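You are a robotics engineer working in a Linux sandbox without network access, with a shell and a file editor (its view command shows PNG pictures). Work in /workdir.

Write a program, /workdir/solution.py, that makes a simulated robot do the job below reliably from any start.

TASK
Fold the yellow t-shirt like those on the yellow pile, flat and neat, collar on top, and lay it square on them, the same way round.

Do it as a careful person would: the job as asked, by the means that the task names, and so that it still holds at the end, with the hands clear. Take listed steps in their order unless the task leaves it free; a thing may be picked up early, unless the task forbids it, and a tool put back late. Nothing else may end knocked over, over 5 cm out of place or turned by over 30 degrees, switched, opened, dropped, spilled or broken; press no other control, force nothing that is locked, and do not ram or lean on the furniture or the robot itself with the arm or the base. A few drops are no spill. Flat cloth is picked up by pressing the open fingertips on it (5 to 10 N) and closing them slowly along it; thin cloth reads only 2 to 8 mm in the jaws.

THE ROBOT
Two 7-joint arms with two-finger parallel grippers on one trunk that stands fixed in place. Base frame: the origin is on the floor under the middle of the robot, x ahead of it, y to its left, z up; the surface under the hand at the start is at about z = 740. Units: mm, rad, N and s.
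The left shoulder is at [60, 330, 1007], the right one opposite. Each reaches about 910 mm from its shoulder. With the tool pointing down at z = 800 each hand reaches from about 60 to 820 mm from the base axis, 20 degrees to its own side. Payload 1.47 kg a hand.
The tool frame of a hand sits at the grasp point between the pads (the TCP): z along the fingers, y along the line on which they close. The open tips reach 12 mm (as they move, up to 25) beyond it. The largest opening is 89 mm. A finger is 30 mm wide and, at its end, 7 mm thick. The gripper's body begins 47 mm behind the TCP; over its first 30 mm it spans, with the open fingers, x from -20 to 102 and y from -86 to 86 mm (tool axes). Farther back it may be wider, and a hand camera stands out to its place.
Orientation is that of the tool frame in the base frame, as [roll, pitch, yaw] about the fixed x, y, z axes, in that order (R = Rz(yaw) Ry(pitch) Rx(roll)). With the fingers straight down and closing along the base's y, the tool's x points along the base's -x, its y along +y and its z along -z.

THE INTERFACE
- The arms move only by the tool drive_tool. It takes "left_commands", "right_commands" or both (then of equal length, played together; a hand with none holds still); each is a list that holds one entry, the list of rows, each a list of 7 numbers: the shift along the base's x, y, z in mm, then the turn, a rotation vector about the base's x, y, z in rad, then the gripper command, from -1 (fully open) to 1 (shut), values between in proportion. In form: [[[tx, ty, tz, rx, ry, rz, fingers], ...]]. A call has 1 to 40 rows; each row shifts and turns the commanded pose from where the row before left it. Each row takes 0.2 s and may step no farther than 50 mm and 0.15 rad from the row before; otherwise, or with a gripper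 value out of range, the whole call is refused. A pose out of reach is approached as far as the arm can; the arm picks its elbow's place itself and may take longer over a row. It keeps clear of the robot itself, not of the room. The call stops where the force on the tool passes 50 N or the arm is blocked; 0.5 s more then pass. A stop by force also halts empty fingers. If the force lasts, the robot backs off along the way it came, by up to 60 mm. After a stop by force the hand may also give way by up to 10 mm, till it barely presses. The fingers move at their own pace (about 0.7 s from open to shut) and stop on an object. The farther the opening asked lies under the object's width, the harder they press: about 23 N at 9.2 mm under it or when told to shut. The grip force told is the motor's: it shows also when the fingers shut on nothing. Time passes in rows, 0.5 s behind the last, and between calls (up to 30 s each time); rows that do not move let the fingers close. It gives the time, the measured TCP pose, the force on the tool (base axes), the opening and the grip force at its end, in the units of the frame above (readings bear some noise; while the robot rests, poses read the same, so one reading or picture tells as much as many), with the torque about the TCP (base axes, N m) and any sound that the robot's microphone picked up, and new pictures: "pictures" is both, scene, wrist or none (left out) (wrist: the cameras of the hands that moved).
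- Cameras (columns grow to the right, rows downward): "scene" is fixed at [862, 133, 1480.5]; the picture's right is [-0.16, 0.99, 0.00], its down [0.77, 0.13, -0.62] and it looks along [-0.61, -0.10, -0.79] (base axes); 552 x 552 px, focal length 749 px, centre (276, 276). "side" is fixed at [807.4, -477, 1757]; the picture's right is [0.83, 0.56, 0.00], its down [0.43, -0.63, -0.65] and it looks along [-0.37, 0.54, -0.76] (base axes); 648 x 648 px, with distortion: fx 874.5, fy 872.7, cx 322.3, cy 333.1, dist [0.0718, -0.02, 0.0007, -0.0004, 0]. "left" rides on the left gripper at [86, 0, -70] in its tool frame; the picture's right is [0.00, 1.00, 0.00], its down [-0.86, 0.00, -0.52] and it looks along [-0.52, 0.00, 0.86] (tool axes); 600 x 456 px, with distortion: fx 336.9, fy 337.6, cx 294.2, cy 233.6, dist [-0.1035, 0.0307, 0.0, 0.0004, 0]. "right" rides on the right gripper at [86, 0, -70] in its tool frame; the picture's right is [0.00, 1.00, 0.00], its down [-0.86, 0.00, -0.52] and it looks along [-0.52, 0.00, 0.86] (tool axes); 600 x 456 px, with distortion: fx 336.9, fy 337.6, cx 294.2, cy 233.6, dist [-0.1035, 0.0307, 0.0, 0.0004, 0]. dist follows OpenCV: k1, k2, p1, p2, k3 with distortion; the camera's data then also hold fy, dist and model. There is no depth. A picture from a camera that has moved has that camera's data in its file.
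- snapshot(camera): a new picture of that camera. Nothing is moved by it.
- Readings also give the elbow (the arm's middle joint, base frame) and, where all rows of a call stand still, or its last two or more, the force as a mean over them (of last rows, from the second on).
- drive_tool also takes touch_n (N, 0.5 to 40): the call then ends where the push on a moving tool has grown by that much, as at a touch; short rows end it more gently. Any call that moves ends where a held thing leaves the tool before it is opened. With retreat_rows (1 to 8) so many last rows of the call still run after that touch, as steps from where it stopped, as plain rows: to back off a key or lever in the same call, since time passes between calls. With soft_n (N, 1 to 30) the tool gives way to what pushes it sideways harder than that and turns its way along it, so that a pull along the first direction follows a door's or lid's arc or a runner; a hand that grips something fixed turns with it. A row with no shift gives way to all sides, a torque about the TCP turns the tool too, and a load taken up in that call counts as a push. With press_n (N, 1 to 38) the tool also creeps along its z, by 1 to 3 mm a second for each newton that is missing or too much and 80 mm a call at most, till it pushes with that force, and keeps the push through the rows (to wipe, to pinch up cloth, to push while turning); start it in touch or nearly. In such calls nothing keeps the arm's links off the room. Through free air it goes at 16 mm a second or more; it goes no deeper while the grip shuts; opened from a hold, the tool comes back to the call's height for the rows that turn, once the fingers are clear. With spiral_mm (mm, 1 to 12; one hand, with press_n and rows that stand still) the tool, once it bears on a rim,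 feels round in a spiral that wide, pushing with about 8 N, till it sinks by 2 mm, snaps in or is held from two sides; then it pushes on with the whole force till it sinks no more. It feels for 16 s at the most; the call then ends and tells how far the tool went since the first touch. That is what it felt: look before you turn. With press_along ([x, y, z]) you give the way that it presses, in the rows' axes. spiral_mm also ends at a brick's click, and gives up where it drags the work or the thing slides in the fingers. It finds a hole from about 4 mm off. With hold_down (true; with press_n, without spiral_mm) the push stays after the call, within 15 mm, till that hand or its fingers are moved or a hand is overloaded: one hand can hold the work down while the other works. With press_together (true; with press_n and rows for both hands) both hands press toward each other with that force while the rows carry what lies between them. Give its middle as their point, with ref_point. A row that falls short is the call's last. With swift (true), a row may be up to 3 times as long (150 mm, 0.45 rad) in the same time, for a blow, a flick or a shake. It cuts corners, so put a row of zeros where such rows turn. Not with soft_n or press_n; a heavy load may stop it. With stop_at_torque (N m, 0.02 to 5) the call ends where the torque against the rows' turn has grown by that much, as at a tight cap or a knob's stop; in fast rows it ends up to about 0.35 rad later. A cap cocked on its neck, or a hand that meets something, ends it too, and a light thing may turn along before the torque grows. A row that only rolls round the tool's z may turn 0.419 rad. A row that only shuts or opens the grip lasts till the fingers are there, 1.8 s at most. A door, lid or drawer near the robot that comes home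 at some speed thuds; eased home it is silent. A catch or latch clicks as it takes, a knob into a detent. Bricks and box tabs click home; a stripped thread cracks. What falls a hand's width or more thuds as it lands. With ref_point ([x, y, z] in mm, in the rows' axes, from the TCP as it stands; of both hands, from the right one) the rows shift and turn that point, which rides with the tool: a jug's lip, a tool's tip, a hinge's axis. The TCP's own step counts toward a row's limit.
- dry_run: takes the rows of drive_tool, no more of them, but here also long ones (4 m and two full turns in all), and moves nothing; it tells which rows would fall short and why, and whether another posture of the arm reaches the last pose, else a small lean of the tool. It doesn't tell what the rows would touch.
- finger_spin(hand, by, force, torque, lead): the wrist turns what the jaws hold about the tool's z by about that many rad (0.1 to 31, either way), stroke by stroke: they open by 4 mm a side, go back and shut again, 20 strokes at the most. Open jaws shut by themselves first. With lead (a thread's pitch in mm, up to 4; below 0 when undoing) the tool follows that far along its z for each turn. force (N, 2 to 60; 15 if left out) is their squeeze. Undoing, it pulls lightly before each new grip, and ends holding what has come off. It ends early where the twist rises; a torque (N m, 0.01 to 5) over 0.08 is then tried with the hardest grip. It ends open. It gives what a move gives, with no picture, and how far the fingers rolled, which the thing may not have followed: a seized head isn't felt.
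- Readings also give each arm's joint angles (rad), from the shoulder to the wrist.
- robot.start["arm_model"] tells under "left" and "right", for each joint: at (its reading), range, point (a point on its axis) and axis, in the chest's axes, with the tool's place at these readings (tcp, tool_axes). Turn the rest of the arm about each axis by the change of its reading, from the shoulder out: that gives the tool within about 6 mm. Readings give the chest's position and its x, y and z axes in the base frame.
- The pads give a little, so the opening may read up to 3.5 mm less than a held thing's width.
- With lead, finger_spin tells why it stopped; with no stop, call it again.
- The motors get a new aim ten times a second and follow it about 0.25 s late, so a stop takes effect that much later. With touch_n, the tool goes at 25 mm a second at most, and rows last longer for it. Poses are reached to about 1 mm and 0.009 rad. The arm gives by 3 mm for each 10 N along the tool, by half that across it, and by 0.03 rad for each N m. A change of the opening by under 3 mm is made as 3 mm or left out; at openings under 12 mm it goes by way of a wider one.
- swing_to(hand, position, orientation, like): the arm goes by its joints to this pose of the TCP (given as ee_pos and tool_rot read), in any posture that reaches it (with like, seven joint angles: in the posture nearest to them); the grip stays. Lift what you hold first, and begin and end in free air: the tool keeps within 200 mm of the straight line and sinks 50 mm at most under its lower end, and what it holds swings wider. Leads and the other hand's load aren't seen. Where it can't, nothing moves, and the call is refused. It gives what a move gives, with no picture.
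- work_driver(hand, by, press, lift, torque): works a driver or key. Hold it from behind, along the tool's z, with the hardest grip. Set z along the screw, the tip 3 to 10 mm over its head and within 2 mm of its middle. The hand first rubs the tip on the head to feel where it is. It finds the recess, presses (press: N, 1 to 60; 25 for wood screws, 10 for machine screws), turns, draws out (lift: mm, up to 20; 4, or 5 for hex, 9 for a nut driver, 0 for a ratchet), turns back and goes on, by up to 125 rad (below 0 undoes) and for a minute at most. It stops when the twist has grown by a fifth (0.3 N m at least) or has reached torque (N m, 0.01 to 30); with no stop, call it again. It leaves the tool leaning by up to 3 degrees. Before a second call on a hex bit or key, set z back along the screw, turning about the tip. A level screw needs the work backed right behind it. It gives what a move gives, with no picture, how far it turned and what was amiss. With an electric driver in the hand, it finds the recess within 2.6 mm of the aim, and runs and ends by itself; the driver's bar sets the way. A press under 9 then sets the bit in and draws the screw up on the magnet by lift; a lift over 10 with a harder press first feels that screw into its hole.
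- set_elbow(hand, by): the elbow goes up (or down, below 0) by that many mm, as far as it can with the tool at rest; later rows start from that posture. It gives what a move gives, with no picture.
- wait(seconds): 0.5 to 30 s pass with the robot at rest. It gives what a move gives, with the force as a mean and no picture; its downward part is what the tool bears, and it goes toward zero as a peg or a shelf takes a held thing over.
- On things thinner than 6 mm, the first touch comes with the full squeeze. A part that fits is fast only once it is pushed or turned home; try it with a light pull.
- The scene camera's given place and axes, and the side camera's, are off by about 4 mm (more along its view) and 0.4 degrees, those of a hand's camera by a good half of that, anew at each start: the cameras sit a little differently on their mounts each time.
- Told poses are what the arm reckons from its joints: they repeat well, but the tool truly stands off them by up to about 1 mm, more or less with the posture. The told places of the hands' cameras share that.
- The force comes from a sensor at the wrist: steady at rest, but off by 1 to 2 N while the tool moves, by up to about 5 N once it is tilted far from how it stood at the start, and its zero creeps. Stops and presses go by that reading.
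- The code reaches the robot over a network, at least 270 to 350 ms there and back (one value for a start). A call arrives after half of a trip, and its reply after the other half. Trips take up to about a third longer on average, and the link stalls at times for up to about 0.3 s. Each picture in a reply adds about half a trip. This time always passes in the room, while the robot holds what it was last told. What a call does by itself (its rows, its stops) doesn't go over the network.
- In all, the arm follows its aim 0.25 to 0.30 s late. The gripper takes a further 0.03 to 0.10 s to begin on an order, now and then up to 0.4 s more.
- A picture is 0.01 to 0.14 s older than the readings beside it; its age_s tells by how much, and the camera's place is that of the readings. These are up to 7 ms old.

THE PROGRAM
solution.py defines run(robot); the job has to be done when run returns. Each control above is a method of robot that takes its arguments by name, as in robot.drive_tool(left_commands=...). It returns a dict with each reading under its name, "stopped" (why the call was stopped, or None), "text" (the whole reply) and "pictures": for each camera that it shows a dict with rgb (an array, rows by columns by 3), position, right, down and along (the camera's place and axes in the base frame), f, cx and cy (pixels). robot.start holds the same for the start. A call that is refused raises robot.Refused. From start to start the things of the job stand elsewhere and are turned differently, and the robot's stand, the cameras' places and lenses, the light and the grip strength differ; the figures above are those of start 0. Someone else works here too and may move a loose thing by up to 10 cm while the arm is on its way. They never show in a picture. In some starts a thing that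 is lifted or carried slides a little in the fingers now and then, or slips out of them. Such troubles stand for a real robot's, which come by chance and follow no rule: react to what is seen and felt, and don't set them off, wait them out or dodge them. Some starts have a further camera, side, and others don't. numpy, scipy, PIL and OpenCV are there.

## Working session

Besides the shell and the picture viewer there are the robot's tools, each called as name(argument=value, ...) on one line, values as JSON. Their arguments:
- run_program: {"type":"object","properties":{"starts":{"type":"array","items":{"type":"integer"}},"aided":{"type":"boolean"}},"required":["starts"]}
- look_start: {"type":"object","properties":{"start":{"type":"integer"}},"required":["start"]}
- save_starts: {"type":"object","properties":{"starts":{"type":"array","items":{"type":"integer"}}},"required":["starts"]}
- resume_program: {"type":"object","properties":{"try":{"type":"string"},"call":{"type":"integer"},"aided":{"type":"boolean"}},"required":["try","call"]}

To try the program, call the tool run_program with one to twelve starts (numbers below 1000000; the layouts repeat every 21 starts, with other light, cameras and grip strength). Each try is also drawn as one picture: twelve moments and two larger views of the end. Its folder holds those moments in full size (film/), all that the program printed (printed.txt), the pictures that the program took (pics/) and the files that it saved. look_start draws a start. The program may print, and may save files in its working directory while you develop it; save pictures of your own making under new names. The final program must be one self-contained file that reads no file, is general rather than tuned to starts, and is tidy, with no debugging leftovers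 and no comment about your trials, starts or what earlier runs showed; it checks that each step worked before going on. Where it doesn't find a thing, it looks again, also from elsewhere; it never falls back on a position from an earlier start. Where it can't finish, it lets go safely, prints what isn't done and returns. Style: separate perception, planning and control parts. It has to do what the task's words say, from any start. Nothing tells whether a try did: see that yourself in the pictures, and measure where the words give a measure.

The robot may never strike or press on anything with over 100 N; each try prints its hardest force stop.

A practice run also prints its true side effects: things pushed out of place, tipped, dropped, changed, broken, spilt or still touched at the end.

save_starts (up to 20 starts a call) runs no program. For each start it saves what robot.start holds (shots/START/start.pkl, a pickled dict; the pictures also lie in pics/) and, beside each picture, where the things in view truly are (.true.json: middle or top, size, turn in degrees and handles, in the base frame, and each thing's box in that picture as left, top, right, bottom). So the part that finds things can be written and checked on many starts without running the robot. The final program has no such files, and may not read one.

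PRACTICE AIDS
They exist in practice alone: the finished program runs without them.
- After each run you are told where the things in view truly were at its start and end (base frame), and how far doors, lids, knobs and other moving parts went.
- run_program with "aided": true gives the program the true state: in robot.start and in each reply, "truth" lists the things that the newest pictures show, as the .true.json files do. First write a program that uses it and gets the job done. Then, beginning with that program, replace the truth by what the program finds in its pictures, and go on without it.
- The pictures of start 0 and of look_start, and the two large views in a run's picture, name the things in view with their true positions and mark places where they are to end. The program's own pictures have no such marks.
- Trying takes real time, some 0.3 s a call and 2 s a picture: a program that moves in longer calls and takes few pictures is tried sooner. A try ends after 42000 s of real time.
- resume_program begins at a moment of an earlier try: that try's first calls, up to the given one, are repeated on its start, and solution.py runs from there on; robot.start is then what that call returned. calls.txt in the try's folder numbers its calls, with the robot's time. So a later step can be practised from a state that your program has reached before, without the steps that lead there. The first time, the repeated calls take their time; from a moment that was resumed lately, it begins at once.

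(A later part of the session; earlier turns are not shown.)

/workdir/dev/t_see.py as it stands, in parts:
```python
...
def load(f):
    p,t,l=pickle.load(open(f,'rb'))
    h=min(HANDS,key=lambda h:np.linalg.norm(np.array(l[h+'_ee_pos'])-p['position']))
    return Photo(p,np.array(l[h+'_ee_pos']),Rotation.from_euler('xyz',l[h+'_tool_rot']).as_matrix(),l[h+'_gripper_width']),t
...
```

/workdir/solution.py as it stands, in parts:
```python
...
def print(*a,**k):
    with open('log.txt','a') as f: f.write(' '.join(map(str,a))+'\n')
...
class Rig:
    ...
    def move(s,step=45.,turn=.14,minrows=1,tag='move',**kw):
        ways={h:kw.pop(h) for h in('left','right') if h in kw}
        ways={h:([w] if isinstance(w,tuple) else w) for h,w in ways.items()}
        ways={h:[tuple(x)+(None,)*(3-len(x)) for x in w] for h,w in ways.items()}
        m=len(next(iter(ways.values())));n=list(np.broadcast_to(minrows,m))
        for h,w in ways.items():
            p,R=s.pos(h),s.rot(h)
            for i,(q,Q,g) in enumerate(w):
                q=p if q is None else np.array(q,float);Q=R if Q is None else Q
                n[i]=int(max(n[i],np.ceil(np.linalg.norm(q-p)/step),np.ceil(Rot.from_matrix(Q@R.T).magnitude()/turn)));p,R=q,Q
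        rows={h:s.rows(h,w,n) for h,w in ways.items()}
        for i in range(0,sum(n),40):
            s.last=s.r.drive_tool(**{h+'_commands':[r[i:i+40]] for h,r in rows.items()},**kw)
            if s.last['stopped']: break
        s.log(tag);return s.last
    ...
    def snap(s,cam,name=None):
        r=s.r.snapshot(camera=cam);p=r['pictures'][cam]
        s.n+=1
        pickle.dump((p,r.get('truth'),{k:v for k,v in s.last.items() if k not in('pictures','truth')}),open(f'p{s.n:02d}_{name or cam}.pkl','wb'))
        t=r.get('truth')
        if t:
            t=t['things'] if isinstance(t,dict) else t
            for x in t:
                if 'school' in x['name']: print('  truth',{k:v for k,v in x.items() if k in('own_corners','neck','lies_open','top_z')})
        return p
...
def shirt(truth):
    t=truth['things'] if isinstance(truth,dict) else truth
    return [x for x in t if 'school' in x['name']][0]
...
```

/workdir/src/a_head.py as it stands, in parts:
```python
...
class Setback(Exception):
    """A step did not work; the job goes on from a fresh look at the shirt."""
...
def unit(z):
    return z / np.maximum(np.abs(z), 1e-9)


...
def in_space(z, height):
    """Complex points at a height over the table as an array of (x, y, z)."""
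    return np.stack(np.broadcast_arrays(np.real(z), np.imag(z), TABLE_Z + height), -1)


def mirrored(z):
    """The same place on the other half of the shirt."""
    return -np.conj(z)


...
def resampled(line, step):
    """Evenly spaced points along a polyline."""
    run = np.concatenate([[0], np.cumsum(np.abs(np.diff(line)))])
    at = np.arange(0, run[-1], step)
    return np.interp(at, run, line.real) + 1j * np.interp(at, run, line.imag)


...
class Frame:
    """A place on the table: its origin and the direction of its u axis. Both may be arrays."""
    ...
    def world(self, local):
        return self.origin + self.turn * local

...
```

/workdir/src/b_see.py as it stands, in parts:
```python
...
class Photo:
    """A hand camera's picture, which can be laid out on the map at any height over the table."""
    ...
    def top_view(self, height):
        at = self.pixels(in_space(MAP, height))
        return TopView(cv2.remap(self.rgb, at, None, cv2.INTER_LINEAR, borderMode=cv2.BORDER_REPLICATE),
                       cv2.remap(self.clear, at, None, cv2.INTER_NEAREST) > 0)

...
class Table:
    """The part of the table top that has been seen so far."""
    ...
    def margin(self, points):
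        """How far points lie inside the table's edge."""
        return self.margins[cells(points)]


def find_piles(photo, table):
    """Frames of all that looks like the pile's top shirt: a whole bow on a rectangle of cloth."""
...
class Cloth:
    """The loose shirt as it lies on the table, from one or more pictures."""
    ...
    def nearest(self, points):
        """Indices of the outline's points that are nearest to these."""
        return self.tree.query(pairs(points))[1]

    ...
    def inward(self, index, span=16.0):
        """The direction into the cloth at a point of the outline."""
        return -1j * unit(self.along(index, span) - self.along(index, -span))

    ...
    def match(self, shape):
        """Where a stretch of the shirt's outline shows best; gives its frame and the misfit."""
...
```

View /workdir/view/a.png

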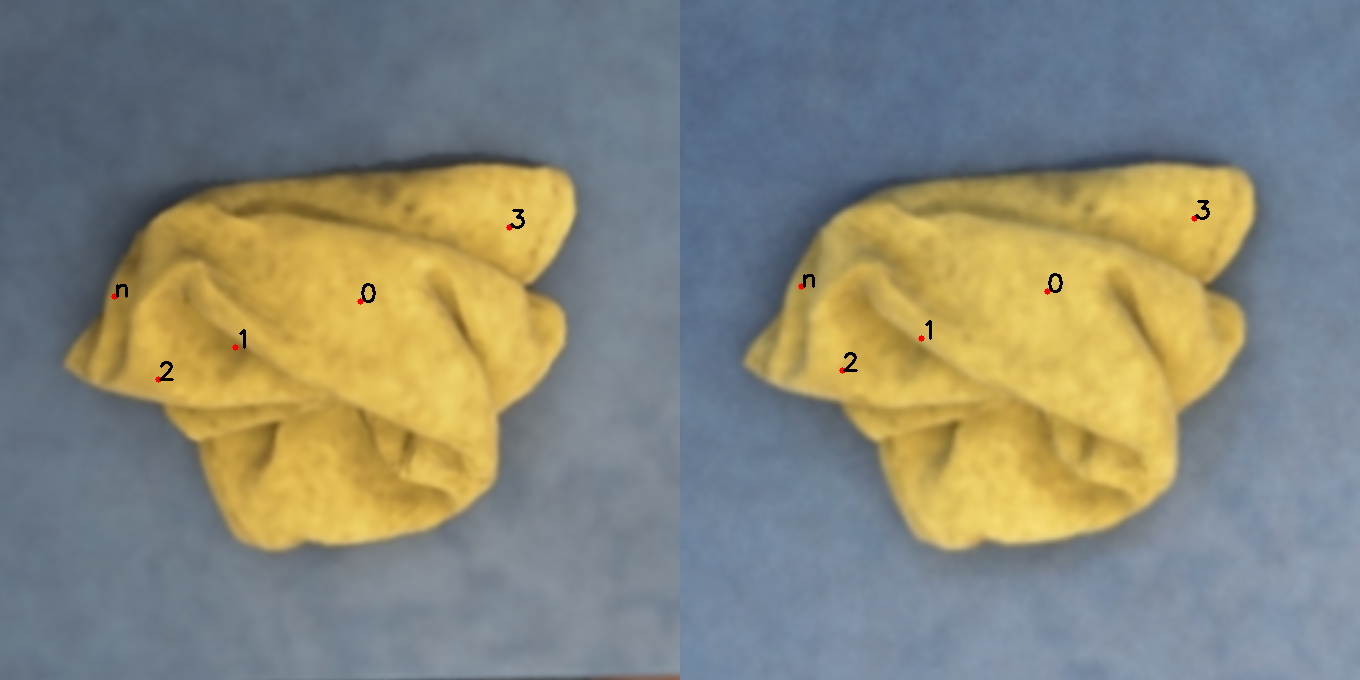

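```bash
cd /workdir && cat > src/c_plan.py <<'EOF'

# ======================================================================================
# Planning
# ======================================================================================

SHOULDERS = {"left": 60 + 330j, "right": 60 - 330j}
SHOULDER_HEIGHT = 1007.0 - TABLE_Z
UPPER_ARM, FOREARM, WRIST_OFFSET, HAND_LENGTH = 297.7, 351.2, 76.0, 271.4
FINGERTIP = 24.4  # how far nearly shut fingers reach beyond the TCP
# The hand as balls: x, y, z from the fingertips in tool axes, and radius.
HAND_BALLS = np.array([(0, 18, -19, 16), (0, -18, -19, 16), (0, 0, -55, 30), (0, 55, -95, 32), (0, -55, -95, 32),
                       (84, 0, -100, 32), (0, 0, -130, 48), (0, 0, -200, 45), (0, 0, -280, 55)], float)
RADII = np.concatenate([HAND_BALLS[:, 3], np.full(5, 55.0)])
BEARINGS = np.exp(2j * np.pi * np.arange(24) / 24)


def finger_reach(opening):
    """How far the fingertips reach beyond the TCP at this opening."""
    return np.sqrt(55 ** 2 - (opening / 2 - 9) ** 2) - 30


@dataclass
class Pose:
    """Where a hand's fingertips are and how it is held. Yaw and lean may be arrays."""
    point: complex
    height: float  # of the lowest edge of the fingertips over the table
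    yaw: complex   # the side on which the camera stands out; the jaws close across it
    lean: complex  # the way the fingers point off the vertical, and by how many rad

    def axes(self):
        zero = np.zeros(np.shape(self.yaw))
        spin = Rotation.from_rotvec(np.stack([zero, zero, np.angle(self.yaw)], -1))
        tilt = Rotation.from_rotvec(np.stack([np.imag(self.lean), -np.real(self.lean), zero], -1))
        return (tilt * spin).as_matrix() * [1, -1, -1]

    def tip(self, axes):
        return in_space(self.point, self.height + 13 * np.abs(axes[..., 2, 0]) + 10 * np.abs(axes[..., 2, 1]))


def penalty(value, fine, limit):
    """Zero up to the fine value, one at the limit and infinite beyond it."""
    share = np.maximum((value - fine) / (limit - fine), 0)
    return np.where(share > 1, np.inf, share ** 2)


def arm_balls(hand, poses):
    """Balls that fill the arm in each of these poses, and the distance from shoulder to wrist."""
    axes = poses.axes()
    tip, along = poses.tip(axes), axes[..., 2]
    shoulder = in_space(SHOULDERS[hand], SHOULDER_HEIGHT)
    wrist = tip - HAND_LENGTH * along - shoulder
    aside = wrist - np.sum(wrist * along, -1, keepdims=True) * along
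    wrist -= WRIST_OFFSET * aside / np.linalg.norm(aside, axis=-1, keepdims=True)
    stretch = np.linalg.norm(wrist, axis=-1, keepdims=True)
    out = wrist / stretch
    up = [0, 0, 1] - out[:, 2:] * out
    ahead = np.clip((stretch ** 2 + UPPER_ARM ** 2 - FOREARM ** 2) / (2 * stretch), -UPPER_ARM, UPPER_ARM)
    elbow = ahead * out + np.sqrt(UPPER_ARM ** 2 - ahead ** 2) * up / np.linalg.norm(up, axis=-1, keepdims=True)
    forearm = shoulder + wrist[:, None] + np.linspace(0, 1, 5)[:, None] * (elbow - wrist)[:, None]
    palm = tip[:, None] + np.einsum("kij,bj->kbi", axes, HAND_BALLS[:, :3])
    return np.concatenate([palm, forearm], 1), stretch[:, 0]


def reach_cost(hand, point, height=0.0):
    """A quick guess at how hard it is for a hand to work at these points."""
    distance = np.abs(point - SHOULDERS[hand])
    return penalty(distance, 690, 850 + 0.1 * min(height, 400)) + penalty(-distance, -380, -270)


def pair_cost(left, right, height=0.0):
    """The same for both hands at once; they work best side by side."""
    twist = np.abs(np.angle((left - right) / 1j))
    return reach_cost("left", left, height) + reach_cost("right", right, height) + penalty(twist, 0.5, 2.1)


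class Planner:
    """Chooses how the hands are held and where the shirt goes, given the table and the pile."""

    def __init__(self, table, pile):
        self.table, self.pile = table, pile
        self.sides = MAP[table.top].imag.min(), MAP[table.top].imag.max()

    def off_pile(self, points, height=0.0):
        """Distance of points from the pile; below zero inside it."""
        local = self.pile.local(points)
        over = np.stack(np.broadcast_arrays(np.abs(local.real) - PILE_HALF.real - 4, np.abs(local.imag) - PILE_HALF.imag - 4,
                                            height - PILE_HEIGHT), -1)
        return np.linalg.norm(np.maximum(over, 0), axis=-1) + np.minimum(over.max(-1), 0)

    def options(self, hand, poses, cost):
        """The best of one hand's possible poses, with their balls and costs."""
        balls, stretch = arm_balls(hand, poses)
        points, heights = balls[..., 0] + 1j * balls[..., 1], balls[..., 2] - TABLE_Z
        beside = np.minimum(points.imag - self.sides[0], self.sides[1] - points.imag)
        room = np.minimum(np.maximum(beside, heights - 400), np.minimum(heights, self.off_pile(points, heights))) - RADII
        fingers = (self.off_pile(points, heights) - RADII)[:, :2]
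        roll = np.abs(np.angle(poses.yaw / (poses.point - SHOULDERS[hand])))
        cost = (cost + 0.4 * penalty(stretch, 585, 630) + 0.6 * penalty(-stretch, -260, -175) + 0.6 * penalty(roll, 1.4, 2.3)
                + penalty(-room[:, 2:].min(1), -20, -5) + 0.3 * penalty(-fingers.min(1), -2, 3))
        best = np.argsort(cost)[:40]
        return [Pose(poses.point, poses.height, poses.yaw[i], poses.lean[i]) for i in best], balls[best], cost[best]

    def stance(self, choices):
        """The best pose for each hand out of its options, with the arms clear of each other."""
        if len(choices) == 1:
            (hand, (poses, _, cost)), = choices.items()
            return {hand: poses[0]}, cost[0]
        (lefts, a, cost_a), (rights, b, cost_b) = choices["left"], choices["right"]
        gaps = np.linalg.norm(a[:, None, :, None] - b[None, :, None, :], axis=-1) - RADII[:, None] - RADII
        cost = cost_a[:, None] + cost_b + penalty(-gaps.min((2, 3)), -50, -15)
        i, j = np.unravel_index(np.argmin(cost), cost.shape)
        return {"left": lefts[i], "right": rights[j]}, cost[i, j]

    def pinch(self, points, ridges, height=0.0):
        """A stance for pinching up pleats that run along these directions, and its cost."""
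        turns, tilts = (a.ravel() for a in np.meshgrid(BEARINGS, [0.0, 0.2, 0.35, 0.5, 0.65, 0.8]))
        cost = (turns.imag / 0.7) ** 2 + ((tilts - 0.3) / 0.9) ** 2
        return self.stance({hand: self.options(hand, Pose(point, height, ridges[hand] * turns, ridges[hand] * turns * tilts), cost)
                            for hand, point in points.items()})

    def carry(self, stance, route):
        """Stances along a route of (points, height, turn of the held cloth), and their cost."""
        leans = np.append(0, np.outer([0.15, 0.3, 0.5, 0.7, 0.9, 1.1, 1.3, 1.45], BEARINGS))
        twists, shifts = (a.ravel() for a in np.meshgrid(np.exp(0.3j * np.arange(-3, 4)), np.arange(-1, len(leans))))
        square = {hand: pose.yaw for hand, pose in stance.items()}
        stances, worst = [], 0.0
        for points, height, turn in route:
            choices = {}
            for hand, point in points.items():
                square[hand] *= turn
                yaw, kept = square[hand] * twists, stance[hand].lean * turn
                lean = np.where(shifts < 0, kept, leans[shifts])
                cost = (0.8 * np.angle(twists) ** 2 + 0.3 * np.abs(yaw - stance[hand].yaw * turn) ** 2 + 0.6 * np.abs(lean - kept) ** 2
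                        + np.abs(lean) ** 2 * 8 / (20 + height) + 2 * np.minimum(np.real(lean / yaw), 0) ** 2)
                choices[hand] = self.options(hand, Pose(point, height, yaw, lean), cost)
            stance, cost = self.stance(choices)
            stances.append(stance)
            worst = max(worst, cost)
        return stances, worst

    def free_cost(self, points, edge=25.0, pile=35.0):
        """How badly cloth at these points (last axis) comes near the table's edge or the pile."""
        return (penalty(-self.table.margin(points).min(-1), -edge, 5)
                + penalty(-self.off_pile(points).min(-1), -pile - 40, -pile + 25))


def glide(start, end, step=150.0):
    """A route for both hands from one (points, height) to another; what they hold is not stretched on the way."""
    (a, low), (b, high) = start, end
    middles = [(p["left"] + p["right"]) / 2 for p in (a, b)]
    spans = [(p["left"] - p["right"]) / 2 for p in (a, b)]
    angle = np.angle(spans[1] / 1j) - np.angle(spans[0] / 1j)
    count = int(np.ceil(max(np.hypot(abs(middles[1] - middles[0]), high - low) / step, abs(angle) / 0.5, 1)))
    route = []
    for share in np.arange(1, count + 1) / count:
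        middle = middles[0] + share * (middles[1] - middles[0])
        span = spans[0] * np.exp(1j * angle * share) * (1 + share * (abs(spans[1] / spans[0]) - 1))
        route.append(({"left": middle + span, "right": middle - span}, low + share * (high - low), np.exp(1j * angle / count)))
    return route


def look_pose(hand, target, height):
    """The pose that holds a hand's camera this high, as nearly over the target as it can."""
    offset = target - SHOULDERS[hand]
    out = np.clip(abs(offset), 430, 640)
    pose = Pose(0j, 0.0, unit(offset), unit(offset) * (0.34 + np.arctan2(abs(offset) - out, height)))
    axes = pose.axes()
    tip = in_space(SHOULDERS[hand] + unit(offset) * out, height) - axes @ [86, 0, -70 - FINGERTIP]
    return Pose(tip[0] + 1j * tip[1], tip[2] - pose.tip(axes)[2], pose.yaw, pose.lean)


def rest_pose(hand):
    """A pose from which a hand neither hides the table nor hinders the other one."""
    point = SHOULDERS[hand] + 290 + 0.12j * SHOULDERS[hand].imag
    return Pose(point, 380.0, 1 + 0j, 0.15 + 0j)


def all_sites():
    """Frames all over the table, as one frame of arrays."""
    x, y, turn = (a.ravel() for a in np.meshgrid(np.arange(240, 880, 20), np.arange(-500, 660, 25), BEARINGS))
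    return Frame(x + 1j * y, turn)

EOF
cat > src/d_ctrl.py <<'EOF'

# ======================================================================================
# Control
# ======================================================================================

WIDE_OPEN, PINCH_OPEN, SHUT = 89.0, 34.0, 0.0
PINCH_FORCE = 7.0
HOVER = 110.0
ELBOW_UP = [0.0, -0.3, 0.0, 1.3, 0.0, 1.2, 0.0]


class Arms:
    """Moves the hands through poses and reads their sensors."""

    def __init__(self, robot):
        self.robot, self.reading = robot, robot.start
        self.jaws = {hand: WIDE_OPEN for hand in HANDS}
        self.stance = {}

    def tcp(self, hand):
        return np.array(self.reading[hand + "_ee_pos"], float)

    def axes(self, hand):
        return Rotation.from_euler("xyz", self.reading[hand + "_tool_rot"]).as_matrix()

    def tip(self, hand):
        return self.tcp(hand) + FINGERTIP * self.axes(hand)[:, 2]

    def point(self, hand):
        return complex(*self.tip(hand)[:2])

    def force(self, hand):
        return np.array(self.reading[hand + "_force"], float)

    def opening(self, hand):
        return self.reading[hand + "_gripper_width"]

    def holds(self, hand):
        return self.jaws[hand] == SHUT and self.opening(hand) > 0.7

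    def photo(self, hand):
        picture = self.robot.snapshot(camera=hand)["pictures"][hand]
        return Photo(picture, self.tcp(hand), self.axes(hand), self.opening(hand))

    def swing(self, hand, pose):
        """Go to a pose by the joints, ending with the elbow up and the wrist unwound."""
        axes = pose.axes()
        self.reading = self.robot.swing_to(hand=hand, position=(pose.tip(axes) - FINGERTIP * axes[:, 2]).tolist(),
                                           orientation=Rotation.from_matrix(axes).as_euler("xyz").tolist(), like=ELBOW_UP)
        self.stance[hand] = pose

    def drive(self, rows, **options):
        """Play rows of (shift, turn) for each hand, with the jaws as they are set."""
        for first in range(0, len(next(iter(rows.values()))), 40):
            commands = {hand + "_commands": [[[*map(float, row), 1 - 2 * self.jaws[hand] / WIDE_OPEN]
                                              for row in steps[first:first + 40]]] for hand, steps in rows.items()}
            self.reading = self.robot.drive_tool(**commands, **options)
            if self.reading["stopped"]:
                break
        return self.reading["stopped"]

    def rows_through(self, stances, paces):
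        """Rows that lead the fingertips straight from stance to stance, so many mm in each row."""
        now = {hand: (self.tip(hand), self.axes(hand)) for hand in stances[0]}
        rows = {hand: [] for hand in now}
        for stance, pace in zip(stances, np.broadcast_to(paces, len(stances))):
            goal = {hand: (pose.tip(pose.axes()), pose.axes()) for hand, pose in stance.items()}
            shifts = {hand: goal[hand][0] - now[hand][0] for hand in now}
            turns = {hand: Rotation.from_matrix(goal[hand][1] @ now[hand][1].T).as_rotvec() for hand in now}
            count = max(int(np.ceil(max(np.linalg.norm(shifts[hand]) / pace, np.linalg.norm(turns[hand]) / 0.14, 0.1))) for hand in now)
            for hand, (tip, axes) in now.items():
                shares = np.linspace(0, 1, count + 1)[:, None]
                tcps = tip + shares * shifts[hand] - FINGERTIP * Rotation.from_rotvec(shares * turns[hand]).apply(axes[:, 2])
                rows[hand] += [np.append(shift, turns[hand] / count) for shift in np.diff(tcps, axis=0)]
            now = goal
        return rows

    def follow(self, stances, paces=45.0, jaws=None, touch=None):
        """Move through stances; with touch, gives whether that force ended the move early."""
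        if jaws is not None:
            self.jaws.update({hand: jaws for hand in stances[0]})
        stopped = self.drive(self.rows_through(stances, paces), **({"touch_n": touch} if touch else {}))
        self.stance.update(stances[-1])
        if stopped and touch:
            return True
        if stopped:
            raise Setback(f"a move was stopped: {stopped}")
        for hand, pose in stances[-1].items():
            if np.linalg.norm(pose.tip(pose.axes()) - self.tip(hand)) > 15:
                raise Setback(f"the {hand} hand fell short of its goal")
        return False

    def set_jaws(self, hands, opening):
        self.jaws.update({hand: opening for hand in hands})
        self.drive({hand: [np.zeros(6)] for hand in hands})

    def pinch(self, stance, opening=PINCH_OPEN):
        """From above, press the open fingertips on the cloth and shut them."""
        self.follow([raised(stance, 55)], jaws=opening)
        unloaded = {hand: self.force(hand)[2] for hand in stance}
        self.follow([raised(stance, 4)], 10, touch=14)
        for _ in range(8):
            missing = {hand: PINCH_FORCE - (self.force(hand)[2] - unloaded[hand]) for hand in stance}
            if all(abs(force) < 2.5 for force in missing.values()):
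                break
            self.drive({hand: [np.array([0, 0, -np.clip(0.4 * force, -3, 3), 0, 0, 0]), np.zeros(6)] for hand, force in missing.items()})
        self.set_jaws(stance, SHUT)
        if not all(self.holds(hand) for hand in stance):
            raise Setback("a pinch took no cloth")

    def carry(self, stances, paces):
        """Move with cloth in the fingers and make sure that it is still there."""
        self.follow(stances, paces)
        if not all(self.holds(hand) for hand in stances[0]):
            raise Setback("the cloth slipped out of the fingers")

    def release(self, hands, away=0j):
        """Open the fingers and draw them out of the cloth."""
        self.set_jaws(hands, PINCH_OPEN)
        stance = {hand: self.stance[hand] for hand in hands}
        self.follow([raised(stance, 25, away), raised(stance, HOVER, away)], [12, 45])


def raised(stance, by, shift=0j):
    return {hand: Pose(pose.point + shift, pose.height + by, pose.yaw, pose.lean) for hand, pose in stance.items()}

EOF
cat > src/e_job.py <<'EOF'

# ======================================================================================
# The job
# ======================================================================================

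LOOK_HEIGHT = 570.0
P = dict(arc=110, inset=12, extra=50, taut=0, pace=25, end=14)


class Job:
    def __init__(self, robot):
        self.arms = Arms(robot)
        self.table = Table()
        self.plan = None
        self.cloth = None

    # ---- looking

    def photo_of(self, target, hand=None, height=LOOK_HEIGHT):
        """A picture from above; the other hand keeps out of the way."""
        hand = hand or min(HANDS, key=lambda h: abs(abs(target - SHOULDERS[h]) - 540))
        self.arms.follow([{h: look_pose(h, target, height) if h == hand else rest_pose(h) for h in HANDS}], jaws=WIDE_OPEN)
        self.arms.drive({hand: [np.zeros(6)]})
        photo = self.arms.photo(hand)
        self.table.add(photo.top_view(0))
        return photo

    def survey(self):
        """Find the table, the pile and the shirt."""
        for hand in HANDS:
            self.arms.swing(hand, look_pose(hand, 540 + 0.88j * SHOULDERS[hand].imag, LOOK_HEIGHT))
        photos = [self.arms.photo(hand) for hand in HANDS]
        for photo in photos:
            self.table.add(photo.top_view(0))
        for target in (720 - 400j, 720 + 0j, 720 + 400j, 450 - 550j, 450 + 550j, 400 + 0j):
            piles = [pile for photo in photos for pile in find_piles(photo, self.table)]
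            if piles:
                break
            photos.append(self.photo_of(target))
        else:
            raise Setback("the pile is not to be seen")
        self.find_pile(piles[0].origin)
        cloth = Cloth(photos, self.table, self.plan.pile)
        self.look(cloth.middle if cloth.found else 550 + 100j)

    def find_pile(self, near):
        for height in (440, 520):
            piles = find_piles(self.photo_of(near, height=height), self.table)
            if piles:
                self.plan = Planner(self.table, min(piles, key=lambda pile: abs(pile.origin - near)))
                return
        raise Setback("the pile is not to be seen")

    def look(self, near):
        """See the whole shirt, from more places if one picture does not show all of it."""
        photos = []
        for _ in range(4):
            photos.append(self.photo_of(near))
            self.cloth = Cloth(photos, self.table, self.plan.pile)
            if not self.cloth.found:
                raise Setback("the shirt is not to be seen")
            if len(self.cloth.unseen) < 5:
                break
            near = (self.cloth.unseen[len(self.cloth.unseen) // 2] + self.cloth.middle) / 2
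        self.plan = Planner(self.table, self.plan.pile)
        return self.cloth

    # ---- taking hold

    def take(self, stance, opening=PINCH_OPEN):
        idle = {hand: rest_pose(hand) for hand in HANDS if hand not in stance}
        self.arms.follow([{**raised(stance, HOVER + 60), **idle}, {**raised(stance, HOVER), **idle}], jaws=opening)
        for hand in stance:
            self.arms.photo(hand)
        self.arms.pinch(stance, opening)

    def either_way(self, a, b):
        """Stances for taking two points, with either hand on either; the easier first."""
        found = []
        for left, right in ((a, b), (b, a)):
            if np.isfinite(pair_cost(left, right)):
                stance, cost = self.plan.pinch({"left": left, "right": right}, {"left": unit(right - left), "right": unit(left - right)})
                found.append((cost + pair_cost(left, right), left is a, stance))
        return sorted((way for way in found if np.isfinite(way[0])), key=lambda way: way[0])

    # ---- spreading

    def hang(self, stance, span, height):
        """Lift what both hands hold until it hangs free in front of the robot."""
        points = {hand: pose.point for hand, pose in stance.items()}
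        middle = (points["left"] + points["right"]) / 2
        middle = np.clip(middle.real, 440, 560) + 1j * np.clip(middle.imag, -100, 100)
        top = {"left": middle + 0.5j * span, "right": middle - 0.5j * span}
        stances, _ = self.plan.carry(stance, [(points, 120.0, 1)] + glide((points, 120.0), (top, height)))
        self.arms.carry(stances, 35)
        return middle

    def stretch(self, middle, height, most):
        """Draw the hands apart until the cloth is taut; gives how far apart they are."""
        wide = {"left": middle + 0.5j * most, "right": middle - 0.5j * most}
        stances, _ = self.plan.carry(self.arms.stance, [(wide, height, 1)])
        taut = self.arms.follow(stances, 5, touch=3.0)
        return abs(self.arms.point("left") - self.arms.point("right")) - (10 if taut else 0)

    def lay_routes(self, site, left, length):
        end = {"left": site.world(left), "right": site.world(-left)}
        back = site.turn * 1j * (length + P["extra"])
        return ({hand: point - back for hand, point in end.items()}, length + 5.0), (end, P["end"])

    def lay(self, site, left, length):
        start, end = self.lay_routes(site, left, length)
        now = {hand: self.arms.point(hand) for hand in HANDS}, self.arms.stance["left"].height
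        approach = glide(now, (start[0], max(now[1], start[1])))
        stances, cost = self.plan.carry(self.arms.stance, approach + glide(start, end))
        self.arms.carry(stances[:len(approach)], 35)
        self.arms.carry(stances[len(approach):], P["pace"])
        self.arms.release(HANDS)

    def lay_site(self, lefts, length, footprint, extra):
        sites = all_sites()
        found = []
        for left in lefts:
            start, end = self.lay_routes(sites, left, length)
            cost = (pair_cost(*start[0].values(), start[1]) + pair_cost(*end[0].values())
                    + self.plan.free_cost(sites.origin[:, None] + sites.turn[:, None] * footprint) + extra(sites))
            i = np.argmin(cost)
            found.append((cost[i], Frame(sites.origin[i], sites.turn[i]), left))
        return min(found, key=lambda x: x[0])

    def shake_out(self):
        """Lift the shirt by two far corners of its outline, stretch it and lay it down."""
        cloth = self.cloth
        tips = cloth.along(cloth.tips())
        bulk = [np.sum(np.abs(MAP[cloth.mask] - tip) < 40) for tip in tips]
        grips = list(tips + 15 * unit(cloth.middle - tips))
        ways = [(abs(a - b), min(bulk[i], bulk[j]) + 0.5 * max(bulk[i], bulk[j]), way[2])
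                for i, a in enumerate(grips) for j, b in enumerate(grips[:i]) if abs(a - b) > 150 for way in self.either_way(a, b)[:1]]
        if not ways:
            raise Setback("no two corners can be taken")
        longest = max(way[0] for way in ways)
        span, _, stance = max((way for way in ways if way[0] > 0.85 * longest), key=lambda way: way[1])
        self.take(stance, 45.0)
        middle = self.hang(stance, span, 420.0)
        span = self.stretch(middle, 420.0, 520.0)
        footprint = resampled(np.array([-span / 2, span / 2, span / 2 - 200j, 60 - 340j, -60 - 340j, -span / 2 - 200j, -span / 2]), 40)
        cost, site, left = self.lay_site((span / 2, -span / 2), 350.0, footprint,
                                         lambda s: 2 * penalty(np.abs(s.world(-170j) - 500), 0, 600))
        self.lay(site, left, 350.0)
        self.look(site.world(-170j))

    def by_shoulders(self):
        cloth = self.cloth
        frame, misfit = cloth.match(COLLAR_SHAPE)
        if misfit > 4:
            raise Setback(f"no collar {misfit}")
        half = resampled(HALF_SHIRT, STEP)
        anchor = COLLAR_SHAPE[-1]
        grips = []
        for local, way in ((anchor, 1), (mirrored(anchor), -1)):
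            index = cloth.nearest(frame.world(local)) + way * int((P["arc"] - 50) / STEP)
            grips.append(cloth.along(index) + P["inset"] * cloth.inward(index))
        k = len(COLLAR_SHAPE) // 2 + int((P["arc"] - 50) / STEP)
        held = half[k] - 1j * P["inset"] * unit(half[k + 5] - half[k - 5])
        ways = self.either_way(*grips)
        if not ways:
            raise Setback("shoulders out of reach")
        _, left_has_plus, stance = ways[0]
        front_up = cloth.print_area > 300
        left = held.real if left_has_plus != front_up else -held.real
        length = SHIRT_LENGTH + held.imag
        self.take(stance)
        middle = self.hang(stance, min(abs(grips[0] - grips[1]), 2 * held.real - 20), length + 60)
        span = self.probe(middle, length + 60, 2 * held.real)
        left = np.sign(left) * span / 2
        cost, site, left = self.lay_site((left,), length, SHIRT_SHAPE[::20] - 1j * held.imag,
                                         lambda s: 2 * penalty(np.abs(s.world(-170j) - 500), 0, 600))
        self.lay(site, left, length)
        self.look(site.world(-170j))

    def probe(self, middle, height, nominal):
        for span in nominal + np.arange(-16, 49, 8):
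            wide = {"left": middle + 0.5j * span, "right": middle - 0.5j * span}
            self.arms.carry([{h: Pose(wide[h], height, p.yaw, p.lean) for h, p in self.arms.stance.items()}], 10)
            pull = (self.arms.force("right")[1] - self.arms.force("left")[1]) / 2
            if span == nominal - 16:
                zero = pull
            note("probe", nominal, span, pull - zero)
            if pull - zero > P["taut"]:
                break
        return span


def run(robot):
    job = Job(robot)
    job.survey()
    job.shake_out()
    job.by_shoulders()
EOF
cat > dev/hooks.py <<'EOF'

# ---------------- development tracing (not part of the final program)
import pickle, time, traceback, functools
np.set_printoptions(precision=1, suppress=True, linewidth=200)
_t0 = time.time(); _depth = [0]; _n = [0]; _calls = [0]
def _short(v):
    if isinstance(v, (complex, np.complexfloating)): return f"({v.real:.2f},{v.imag:.2f})" if abs(v) < 3 else f"({v.real:.0f},{v.imag:.0f})"
    if isinstance(v, (float, np.floating)): return f"{v:.2f}"
    if isinstance(v, Pose): return f"P[{_short(complex(v.point))} h{v.height:.0f} yaw{np.degrees(np.angle(v.yaw)):.0f} lean{abs(v.lean):.2f}@{np.degrees(np.angle(v.lean)):.0f}]"
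    if isinstance(v, Frame) and np.ndim(v.origin) == 0: return f"F[{_short(complex(v.origin))} {np.degrees(np.angle(v.turn)):.0f}]"
    if isinstance(v, dict): return "{" + " ".join(f"{str(k)[:1]}:{_short(x)}" for k, x in v.items()) + "}"
    if isinstance(v, (list, tuple)): return "[" + " ".join(_short(x) for x in v[:8]) + "]"
    if isinstance(v, np.ndarray): return _short(list(v)) if v.size <= 8 and v.ndim == 1 else (_short(v.item()) if v.ndim == 0 else f"arr{v.shape}")
    if isinstance(v, (str, int, bool, type(None), np.integer, np.bool_)): return str(v)
    return type(v).__name__
def note(*a):
    with open("log.txt", "a") as f: f.write("  " * _depth[0] + " ".join(map(_short, a)) + "\n")
class _Robot:
    def __init__(s, r): s._r = r; s.start = r.start; s.Refused = r.Refused; s.last = r.start
    def __getattr__(s, name):
        def call(**kw):
            _calls[0] += 1
            r = getattr(s._r, name)(**kw)
            if name == "snapshot":
                _n[0] += 1; cam = kw["camera"]
                pickle.dump((r["pictures"][cam], r.get("truth"), {k: v for k, v in s.last.items() if k not in ("pictures", "truth")}), open(f"p{_n[0]:02d}_{cam}.pkl", "wb"))
                t = r.get("truth") or []
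                t = t["things"] if isinstance(t, dict) else t
                note(f"#{_calls[0]} snap p{_n[0]:02d}_{cam}", *[f"open={x.get('lies_open')}" for x in t if "school" in x["name"]])
            elif "t" in r:
                s.last = r
                n = max([len(v[0]) for k, v in kw.items() if k.endswith("commands")] + [0])
                odd = [l for l in r["text"].split("\n") if any(w in l for w in ("short", "sound", "heard", "reach", "clear"))]
                note(f"#{_calls[0]} {name[:5]}{n} t={r['t']:.1f}/{time.time()-_t0:.0f}", *[f"{h[0]}:{np.array(r[h+'_ee_pos'])}F{np.array(r[h+'_force'])}w{r[h+'_gripper_width']}" for h in HANDS if h + "_commands" in kw or kw.get("hand") == h], "STOP " + str(r["stopped"]) if r["stopped"] else "", " ".join(odd)[:300])
            return r
        return call
def _traced(f, label):
    @functools.wraps(f)
    def g(s, *a, **k):
        note(">", label, *a, *[f"{x}={_short(y)}" for x, y in k.items()]); _depth[0] += 1
        try: r = f(s, *a, **k)
        except Exception as e:
            note("!!", label, repr(e)); raise
        finally: _depth[0] -= 1
        if r is not None and not isinstance(r, (Photo, Cloth)): note("<", label, r)
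        return r
    return g
for _k, _f in list(vars(Job).items()):
    if callable(_f) and not _k.startswith("_") and not isinstance(_f, staticmethod) and _k not in ("photo_of", "either_way", "lay_routes"): setattr(Job, _k, _traced(_f, _k))
_run = run
def run(robot):
    key = int(abs(robot.start["left_ee_pos"][0] * 10 + robot.start["right_ee_pos"][1] * 10))
    if "variant" in globals(): variant(robot)
    try: _run(_Robot(robot))
    except Exception: note(traceback.format_exc()); print("EXC", traceback.format_exc()[-160:])
EOF
cat > dev/build.sh <<'EOF'
#!/bin/bash
cd /workdir
if [ "$1" = final ]; then cat src/[a-e]_*.py > solution.py; else cat src/[a-e]_*.py dev/hooks.py $1 > solution.py; fi
python -m py_compile solution.py && wc -l solution.py
EOF
chmod +x dev/build.sh
python - <<'EOF'
import pickle
for i in range(20):
    s=pickle.load(open(f'/workdir/shots/{i}/start.pkl','rb'));print(i,s['left_ee_pos'],s['right_ee_pos'],end=' | ')
EOF
```

```text
0 [400.7, 231.3, 1079.5] [442.7, -135.5, 997.8] | 1 [378.9, 100.9, 1089.9] [357.7, -160.3, 1088.5] | 2 [546.6, 342.1, 1029.0] [441.6, -137.8, 1001.0] | 3 [420.5, 193.0, 1036.6] [426.5, -180.1, 1046.8] | 4 [407.5, 494.1, 1028.4] [462.0, 25.2, 1088.0] | 5 [420.2, 194.3, 1034.5] [438.5, -148.1, 1030.7] | 6 [345.9, 407.3, 1105.0] [458.8, 59.0, 1032.5] | 7 [355.4, 164.3, 1091.0] [451.0, -101.3, 1050.4] | 8 [478.5, 430.5, 999.9] [382.5, -81.8, 1058.7] | 9 [424.4, 509.5, 1105.5] [462.2, 21.7, 1012.2] | 10 [347.5, 483.1, 1100.0] [462.6, 20.7, 1087.3] | 11 [415.8, 487.4, 1094.0] [462.5, -21.7, 1058.9] | 12 [403.7, 449.0, 1104.9] [388.1, 45.8, 1093.3] | 13 [420.4, 192.7, 1062.4] [432.3, -164.7, 1027.7] | 14 [431.7, 481.5, 1047.5] [389.4, 42.7, 1048.7] | 15 [384.5, 516.0, 1073.5] [460.8, 40.8, 1013.0] | 16 [389.5, 249.8, 1104.7]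 [378.5, -99.8, 1092.3] | 17 [527.9, 10.2, 1040.7] [448.7, -451.5, 1001.2] | 18 [458.8, 59.3, 1006.7] [476.1, -459.8, 1064.9] | 19 [396.4, 472.8, 1087.8] [463.2, 9.7, 1065.2] | 
```

```bash
cd /workdir && python - <<'EOF'
s=open('src/e_job.py').read()
s=s.replace('way * int((P["arc"] - 50) / STEP)','way * int((P["arc"] - 108) / STEP)').replace('k = len(COLLAR_SHAPE) // 2 + int((P["arc"] - 50) / STEP)','k = int(P["arc"] / STEP)')
s=s.replace('P = dict(arc=110, inset=12, extra=50, taut=0, pace=25, end=14)','P = dict(arc=170, inset=12, extra=50, taut=2.0, pace=25, end=14)')
open('src/e_job.py','w').write(s)
import pickle
L=[pickle.load(open(f'/workdir/shots/{i}/start.pkl','rb')) for i in range(20)]
open('dev/hooks.py','a').write(f"_STARTS = np.array({[[round(v) for v in s['left_ee_pos']+s['right_ee_pos']] for s in L]})\n"+'''def layout(robot):
    return int(np.argmin(np.abs(_STARTS - (list(robot.start["left_ee_pos"]) + list(robot.start["right_ee_pos"]))).sum(1)))
''')
EOF
cat > dev/mock.py <<'EOF'
"""Kinematic stand-in for the robot: catches coding errors and tries the planner. The cloth is a picture that a script replaces."""
import sys,pickle,os,numpy as np,cv2
from scipy.spatial.transform import Rotation as Rot
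LAY={0:(370,549,94,739,-244,-61,-626),1:(270,412,-12,474,-332,-69,-760),2:(270,519,5,520,-234,-65,-636),3:(420,612,36,668,-254,-64,-686),4:(416,685,267,666,-83,-121,-376),5:(320,529,17,649,-370,-73,-690),6:(318,506,222,587,-122,-121,-432),7:(270,425,92,571,-250,-73,-640),8:(315,528,194,523,-263,-105,-540),9:(370,514,199,553,-150,-75,-400),10:(268,499,291,518,-25,-88,-378),11:(275,523,223,532,-122,-69,-420),12:(366,516,330,594,60,-78,-378),13:(220,393,39,519,-392,-64,-674),14:(270,454,303,582,-54,-115,-380),15:(220,413,165,578,-73,-56,-474),16:(215,391,120,521,-201,-95,-600),17:(222,389,-152,585,-488,-118,-882),18:(416,619,-165,660,-584,-120,-878),19:(422,660,253,668,37,-114,-378)}
class Refused(Exception): pass
class Mock:
    Refused=Refused
    def __init__(s,k,g):
        s.g=g;s.L=LAY[k];s.start=pickle.load(open(f'/workdir/shots/{k}/start.pkl','rb'));s.start.pop('truth',None)
        s.p={h:np.array(s.start[h+'_ee_pos']) for h in('left','right')};s.R={h:Rot.from_euler('xyz',s.start[h+'_tool_rot']) for h in s.p};s.w={h:88.7 for h in s.p};s.t=0
        s.pile=g['Frame'](s.L[3]+1j*s.L[4],np.exp(1j*np.radians(s.L[5])))
        s.poly=s.L[1]+1j*s.L[2]+np.exp(-1j*.9)*np.array([141,100*np.exp(.5j),75j,138*np.exp(2.63j),85*np.exp(3.3j),112*np.exp(-2.8j),112*np.exp(-2.6j),108*np.exp(-2.3j),106*np.exp(-1.4j),90*np.exp(-1j),113*np.exp(-.62j),100*np.exp(-.4j),140*np.exp(-.15j)])
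        s.bow=None;s.packet=None
    def read(s):
        r={'t':s.t,'stopped':None,'text':''}
        for h in s.p:
            z=s.p[h][2]+24.4*s.R[h].as_matrix()[2,2]-13*abs(s.R[h].as_matrix()[2,0])
            r.update({h+'_ee_pos':s.p[h].round(1).tolist(),h+'_tool_rot':s.R[h].as_euler('xyz').tolist(),h+'_force':[0,0,max(0,742-z)*3],h+'_gripper_width':max(round(s.w[h],1),3.),h+'_finger_force':0})
        return r
    def swing_to(s,hand,position,orientation,like=None): s.p[hand]=np.array(position);s.R[hand]=Rot.from_euler('xyz',orientation);s.t+=3;return s.read()
    def wait(s,seconds): s.t+=seconds;return s.read()
    def drive_tool(s,**k):
        n=set()
        for h in s.p:
            for r in k.get(h+'_commands',[[]])[0]:
                assert np.linalg.norm(r[:3])<=50 and np.linalg.norm(r[3:6])<=.15 and abs(r[6])<=1,r
                s.p[h]=s.p[h]+r[:3];s.R[h]=Rot.from_rotvec(r[3:6])*s.R[h];s.w[h]=(1-r[6])*44.5
            if h+'_commands' in k: n.add(len(k[h+'_commands'][0]))
        assert len(n)==1 and 1<=max(n)<=40
        s.t+=.2*max(n)+.8;return s.read()
    def snapshot(s,camera):
        R=s.R[camera].as_matrix();pic=dict(position=s.p[camera]+R@[86,0,-70],right=R@[0,1,0],down=R@[-.856,0,-.517],along=R@[-.517,0,.856],f=337.,cx=300.,cy=228.)
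        def px(z,h):
            d=np.stack([z.real,z.imag,0*z.real+740+h],-1)-pic['position'];zz=np.maximum(d@pic['along'],20)
            return np.stack([d@pic['right']/zz*337+300,d@pic['down']/zz*337+228],-1).round().astype(np.int32)
        im=np.zeros((456,600,3),np.uint8);u,v=np.meshgrid((np.arange(600)-300)/337,(np.arange(456)-228)/337)
        r=u[...,None]*pic['right']+v[...,None]*pic['down']+pic['along'];P=pic['position']+r*((740-pic['position'][2])/np.minimum(r[...,2:],-1e-3))
        im[:]=(200,120,80);im[(P[...,0]>s.L[0])&(P[...,0]<s.L[0]+860)&(P[...,1]>s.L[6])&(P[...,1]<s.L[6]+1380)]=(100,130,170)
        Y=(220,185,80);bow=np.array([0+3j,34+24j,34-24j,-3j,-34-24j,-34+24j])*.88+0j
        def folded(F,h):
            cv2.fillPoly(im,[px(F.world(s.g['box'](89+108j)),h)],Y);cv2.fillPoly(im,[px(F.world(bow-5-11j),h)],(220,100,70));cv2.fillPoly(im,[px(F.world(s.g['box'](45+5j)-65j),h)],(150,140,90))
        cv2.fillPoly(im,[px(s.pile.world(s.g['box'](89+108j)),0)],Y);folded(s.pile,41)
        if s.packet is not None: folded(s.packet,60)
        elif s.poly is not None: cv2.fillPoly(im,[px(s.poly,4)],Y)
        pic['rgb']=im;return {'pictures':{camera:pic},'stopped':None,'text':''}
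if __name__=='__main__':
    src=open('/workdir/solution.py').read();script=open('/workdir/dev/mock_script.py').read()
    for k in map(int,sys.argv[1:]):
        os.makedirs(f'/tmp/mock/{k}',exist_ok=True);os.chdir(f'/tmp/mock/{k}');os.system('rm -f *')
        g={'__name__':'__main__'};exec(compile(src,'solution.py','exec'),g);m=Mock(k,g);g['M']=m;exec(script,g);g['run'](m);print(k,'t',round(m.t),open('log.txt').read().count('!!'),'setbacks')
EOF
cat > dev/mock_script.py <<'EOF'
_lay=Job.lay;_cnt=[0]
def lay(self,site,left,length):
    _lay(self,site,left,length);_cnt[0]+=1
    if _cnt[0]==1:
        s=np.sign(left)
        F=Frame(-s*140-210j,np.exp(1j*s*2.35))
        M.poly=site.world(F.world(np.append(SHIRT_SHAPE[150:-150:4],-260j)))
    else: M.poly=site.world(SHIRT_SHAPE[::3]+1j*(SHIRT_LENGTH-length))
Job.lay=lay
EOF
dev/build.sh && python dev/mock.py 0 && cut -c1-220 /tmp/mock/0/log.txt
```

```text
879 solution.py
0 t 92 0 setbacks
> survey
  #1 swing0 t=3.0/0 l:[ 482.5  295.1 1215.3]F[0 0 0]w88.7  
  #2 swing0 t=6.0/0 r:[ 482.5 -295.1 1215.3]F[0 0 0]w88.7  
  #3 snap p01_left
  #4 snap p02_right
  #5 drive5 t=7.8/0 l:[ 346.3  369.6 1146.1]F[0 0 0]w89.0 r:[ 642.9 -391.9 1213. ]F[0 0 0]w89.0  
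  #6 drive1 t=8.8/0 r:[ 642.9 -391.9 1213. ]F[0 0 0]w89.0  
  #7 snap p03_right
  > find_pile (739,-244)
    #8 drive5 t=10.6/1 l:[ 346.4  369.6 1146.1]F[0 0 0]w89.0 r:[ 647.3 -255.3 1080.1]F[0 0 0]w89.0  
    #9 drive1 t=11.6/1 r:[ 647.3 -255.3 1080.1]F[0 0 0]w89.0  
    #10 snap p04_right
  > look (545,88)
    #11 drive8 t=14.0/1 l:[ 493.2  113.4 1215.3]F[0 0 0]w89.0 r:[ 346.4 -369.6 1146. ]F[0 0 0]w89.0  
    #12 drive1 t=15.0/1 l:[ 493.2  113.4 1215.3]F[0 0 0]w89.0  
    #13 snap p05_left
> shake_out
  > take {l:P[(463,142) h0 yaw-46 lean0.35@-46] r:P[(614,-14) h0 yaw-46 lean0.20@-46]} 45.00
    #14 drive13 t=18.4/1 l:[457.3 148.1 877.4]F[0 0 0]w45.0 r:[610.5 -10.4 876.5]F[0 0 0]w45.0  
    #15 snap p06_left
    #16 snap p07_right
    #17 drive2 t=19.6/1 l:[457.2 148.  822.3]F[0 0 0]w45.0 r:[610.6 -10.3 821.5]F[0 0 0]w45.0  
    #18 drive6 t=21.6/1 l:[457.3 148.1 771.4]F[0 0 0]w45.0 r:[610.6 -10.3 770.5]F[0 0 0]w45.0  
    #19 drive2 t=22.8/1 l:[457.3 148.1 768.6]F[0.  0.  2.3]w45.0 r:[610.6 -10.3 767.7]F[0.  0.  2.3]w45.0  
    #20 drive2 t=24.0/1 l:[457.3 148.1 766.7]F[0.  0.  7.9]w45.0 r:[610.6 -10.3 765.8]F[0.  0.  7.9]w45.0  
    #21 drive1 t=25.0/1 l:[457.3 148.1 766.7]F[0.  0.  7.9]w3.0 r:[610.6 -10.3 765.8]F[0.  0.  7.9]w3.0  
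  > hang {l:P[(463,142) h0 yaw-46 lean0.35@-46] r:P[(614,-14) h0 yaw-46 lean0.20@-46]} 216.90 420.00
    #22 drive14 t=28.6/1 l:[ 538.4  179.8 1187.2]F[0 0 0]w3.0 r:[ 531.5  -42.5 1187.9]F[0 0 0]w3.0  
  < hang (539,64)
  > stretch (539,64) 420.00 520.00
    #23 drive31 t=35.6/1 l:[ 538.4  331.3 1187.2]F[0 0 0]w3.0 r:[ 531.5 -194.  1187.9]F[0 0 0]w3.0  
  < stretch 519.96
  > lay_site [259.98 -259.98] 350.00 arr(39,) function
  < lay_site [0.43 F[(740,150) -105] -259.98]
  > lay F[(740,150) -105] -259.98 350.00
    #24 drive10 t=38.4/2 l:[ 422.6  511.7 1187.9]F[0 0 0]w3.0 r:[ 280.1    6.1 1188. ]F[0 0 0]w3.0  
    #25 drive26 t=44.4/2 l:[797.2 406.9 782.7]F[0 0 0]w3.0 r:[669.6 -99.3 780.5]F[0 0 0]w3.0  
    #26 drive1 t=45.4/2 l:[797.2 406.9 782.7]F[0 0 0]w34.0 r:[669.6 -99.3 780.5]F[0 0 0]w34.0  
    #27 drive5 t=47.2/2 l:[797.2 407.  892.8]F[0 0 0]w34.0 r:[669.5 -99.3 890.6]F[0 0 0]w34.0  
  > look (576,194)
    #28 drive11 t=50.2/2 l:[ 519.9  208.7 1215.4]F[0 0 0]w89.0 r:[ 346.4 -369.6 1146.1]F[0 0 0]w89.0  
    #29 drive1 t=51.2/2 l:[ 519.9  208.7 1215.4]F[0 0 0]w89.0  
    #30 snap p08_left
    #31 drive3 t=52.6/2 l:[ 612.4  123.1 1211.1]F[0 0 0]w89.0 r:[ 346.4 -369.6 1146.1]F[0 0 0]w89.0  
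    #32 drive1 t=53.6/2 l:[ 612.4  123.1 1211.1]F[0 0 0]w89.0  
    #33 snap p09_left
> by_shoulders
  > take {l:P[(485,222) h0 yaw-60 lean0.35@-60] r:P[(627,-21) h0 yaw-60 lean0.35@-60]}
    #34 drive13 t=57.0/2 l:[480.7 229.6 877.4]F[0 0 0]w34.0 r:[623.1 -13.9 877.3]F[0 0 0]w34.0  
    #35 snap p10_left
    #36 snap p11_right
    #37 drive2 t=58.2/2 l:[480.8 229.6 822.3]F[0 0 0]w34.0 r:[623.2 -13.9 822.4]F[0 0 0]w34.0  
    #38 drive6 t=60.2/2 l:[480.8 229.7 771.4]F[0 0 0]w34.0 r:[623.1 -13.9 771.4]F[0 0 0]w34.0  
    #39 drive2 t=61.4/2 l:[480.8 229.7 768.6]F[0.  0.  2.3]w34.0 r:[623.1 -13.9 768.6]F[0.  0.  2.4]w34.0  
    #40 drive2 t=62.6/2 l:[480.8 229.7 766.7]F[0.  0.  7.9]w34.0 r:[623.1 -13.9 766.7]F[0.  0.  7.9]w34.0  
    #41 drive1 t=63.6/2 l:[480.8 229.7 766.7]F[0.  0.  7.9]w3.0 r:[623.1 -13.9 766.7]F[0.  0.  7.9]w3.0  
  > hang {l:P[(485,222) h0 yaw-60 lean0.35@-60] r:P[(627,-21) h0 yaw-60 lean0.35@-60]} 263.52 400.92
    #42 drive14 t=67.2/2 l:[ 556.2  238.9 1168.1]F[0 0 0]w3.0 r:[ 549.2  -29.9 1168.8]F[0 0 0]w3.0  
  < hang (556,100)
  > probe (556,100) 400.92 283.52
    #43 drive1 t=68.2/2 l:[ 556.2  241.  1168.1]F[0 0 0]w3.0 r:[ 549.2  -31.9 1168.8]F[0 0 0]w3.0  
    probe 283.52 267.52 0.00
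    #44 drive1 t=69.2/2 l:[ 556.2  245.  1168.1]F[0 0 0]w3.0 r:[ 549.3  -35.9 1168.8]F[0 0 0]w3.0  
    probe 283.52 275.52 0.00
    #45 drive1 t=70.2/2 l:[ 556.3  248.9 1168.1]F[0 0 0]w3.0 r:[ 549.2  -39.9 1168.8]F[0 0 0]w3.0  
    probe 283.52 283.52 0.00
    #46 drive1 t=71.2/2 l:[ 556.2  253.  1168.1]F[0 0 0]w3.0 r:[ 549.2  -43.9 1168.7]F[0 0 0]w3.0  
    probe 283.52 291.52 0.00
    #47 drive1 t=72.2/2 l:[ 556.2  257.  1168.1]F[0 0 0]w3.0 r:[ 549.2  -47.9 1168.8]F[0 0 0]w3.0  
    probe 283.52 299.52 0.00
    #48 drive1 t=73.2/2 l:[ 556.2  260.9 1168.1]F[0 0 0]w3.0 r:[ 549.2  -51.9 1168.8]F[0 0 0]w3.0  
    probe 283.52 307.52 0.00
    #49 drive1 t=74.2/2 l:[ 556.3  265.  1168.1]F[0 0 0]w3.0 r:[ 549.3  -55.9 1168.8]F[0 0 0]w3.0  
    probe 283.52 315.52 0.00
    #50 drive1 t=75.2/2 l:[ 556.2  269.  1168.1]F[0 0 0]w3.0 r:[ 549.2  -59.8 1168.8]F[0 0 0]w3.0  
    probe 283.52 323.52 0.00
    #51 drive1 t=76.2/2 l:[ 556.2  273.  1168. ]F[0 0 0]w3.0 r:[ 549.2  -63.9 1168.7]F[0 0 0]w3.0  
    probe 283.52 331.52 0.00
  < probe 331.52
  > lay_site [165.76] 340.92 arr(40,) function
  < lay_site [0.92 F[(460,200) 75] 165.76]
  > lay F[(460,200) 75] 165.76 340.92
    #52 drive10 t=79.0/2 l:[ 859.5  264.5 1160.9]F[0 0 0]w3.0 r:[ 775.6  -61.3 1166.9]F[0 0 0]w3.0  
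    #53 drive25 t=84.8/2 l:[491.6 363.1 781.9]F[0 0 0]w3.0 r:[401.4  39.9 781.5]F[0 0 0]w3.0  
    #54 drive1 t=85.8/2 l:[491.6 363.1 781.9]F[0 0 0]w34.0 r:[401.4  39.9 781.5]F[0 0 0]w34.0  
    #55 drive5 t=87.6/2 l:[491.6 363.2 891.8]F[0 0 0]w34.0 r:[401.3  39.9 891.5]F[0 0 0]w34.0  
  > look (624,156)
    #56 drive11 t=90.6/2 l:[ 569.   173.  1215.3]F[0 0 0]w89.0 r:[ 346.4 -369.6 1146.1]F[0 0 0]w89.0  
    #57 drive1 t=91.6/2 l:[ 569.   173.  1215.3]F[0 0 0]w89.0  
    #58 snap p12_left
```

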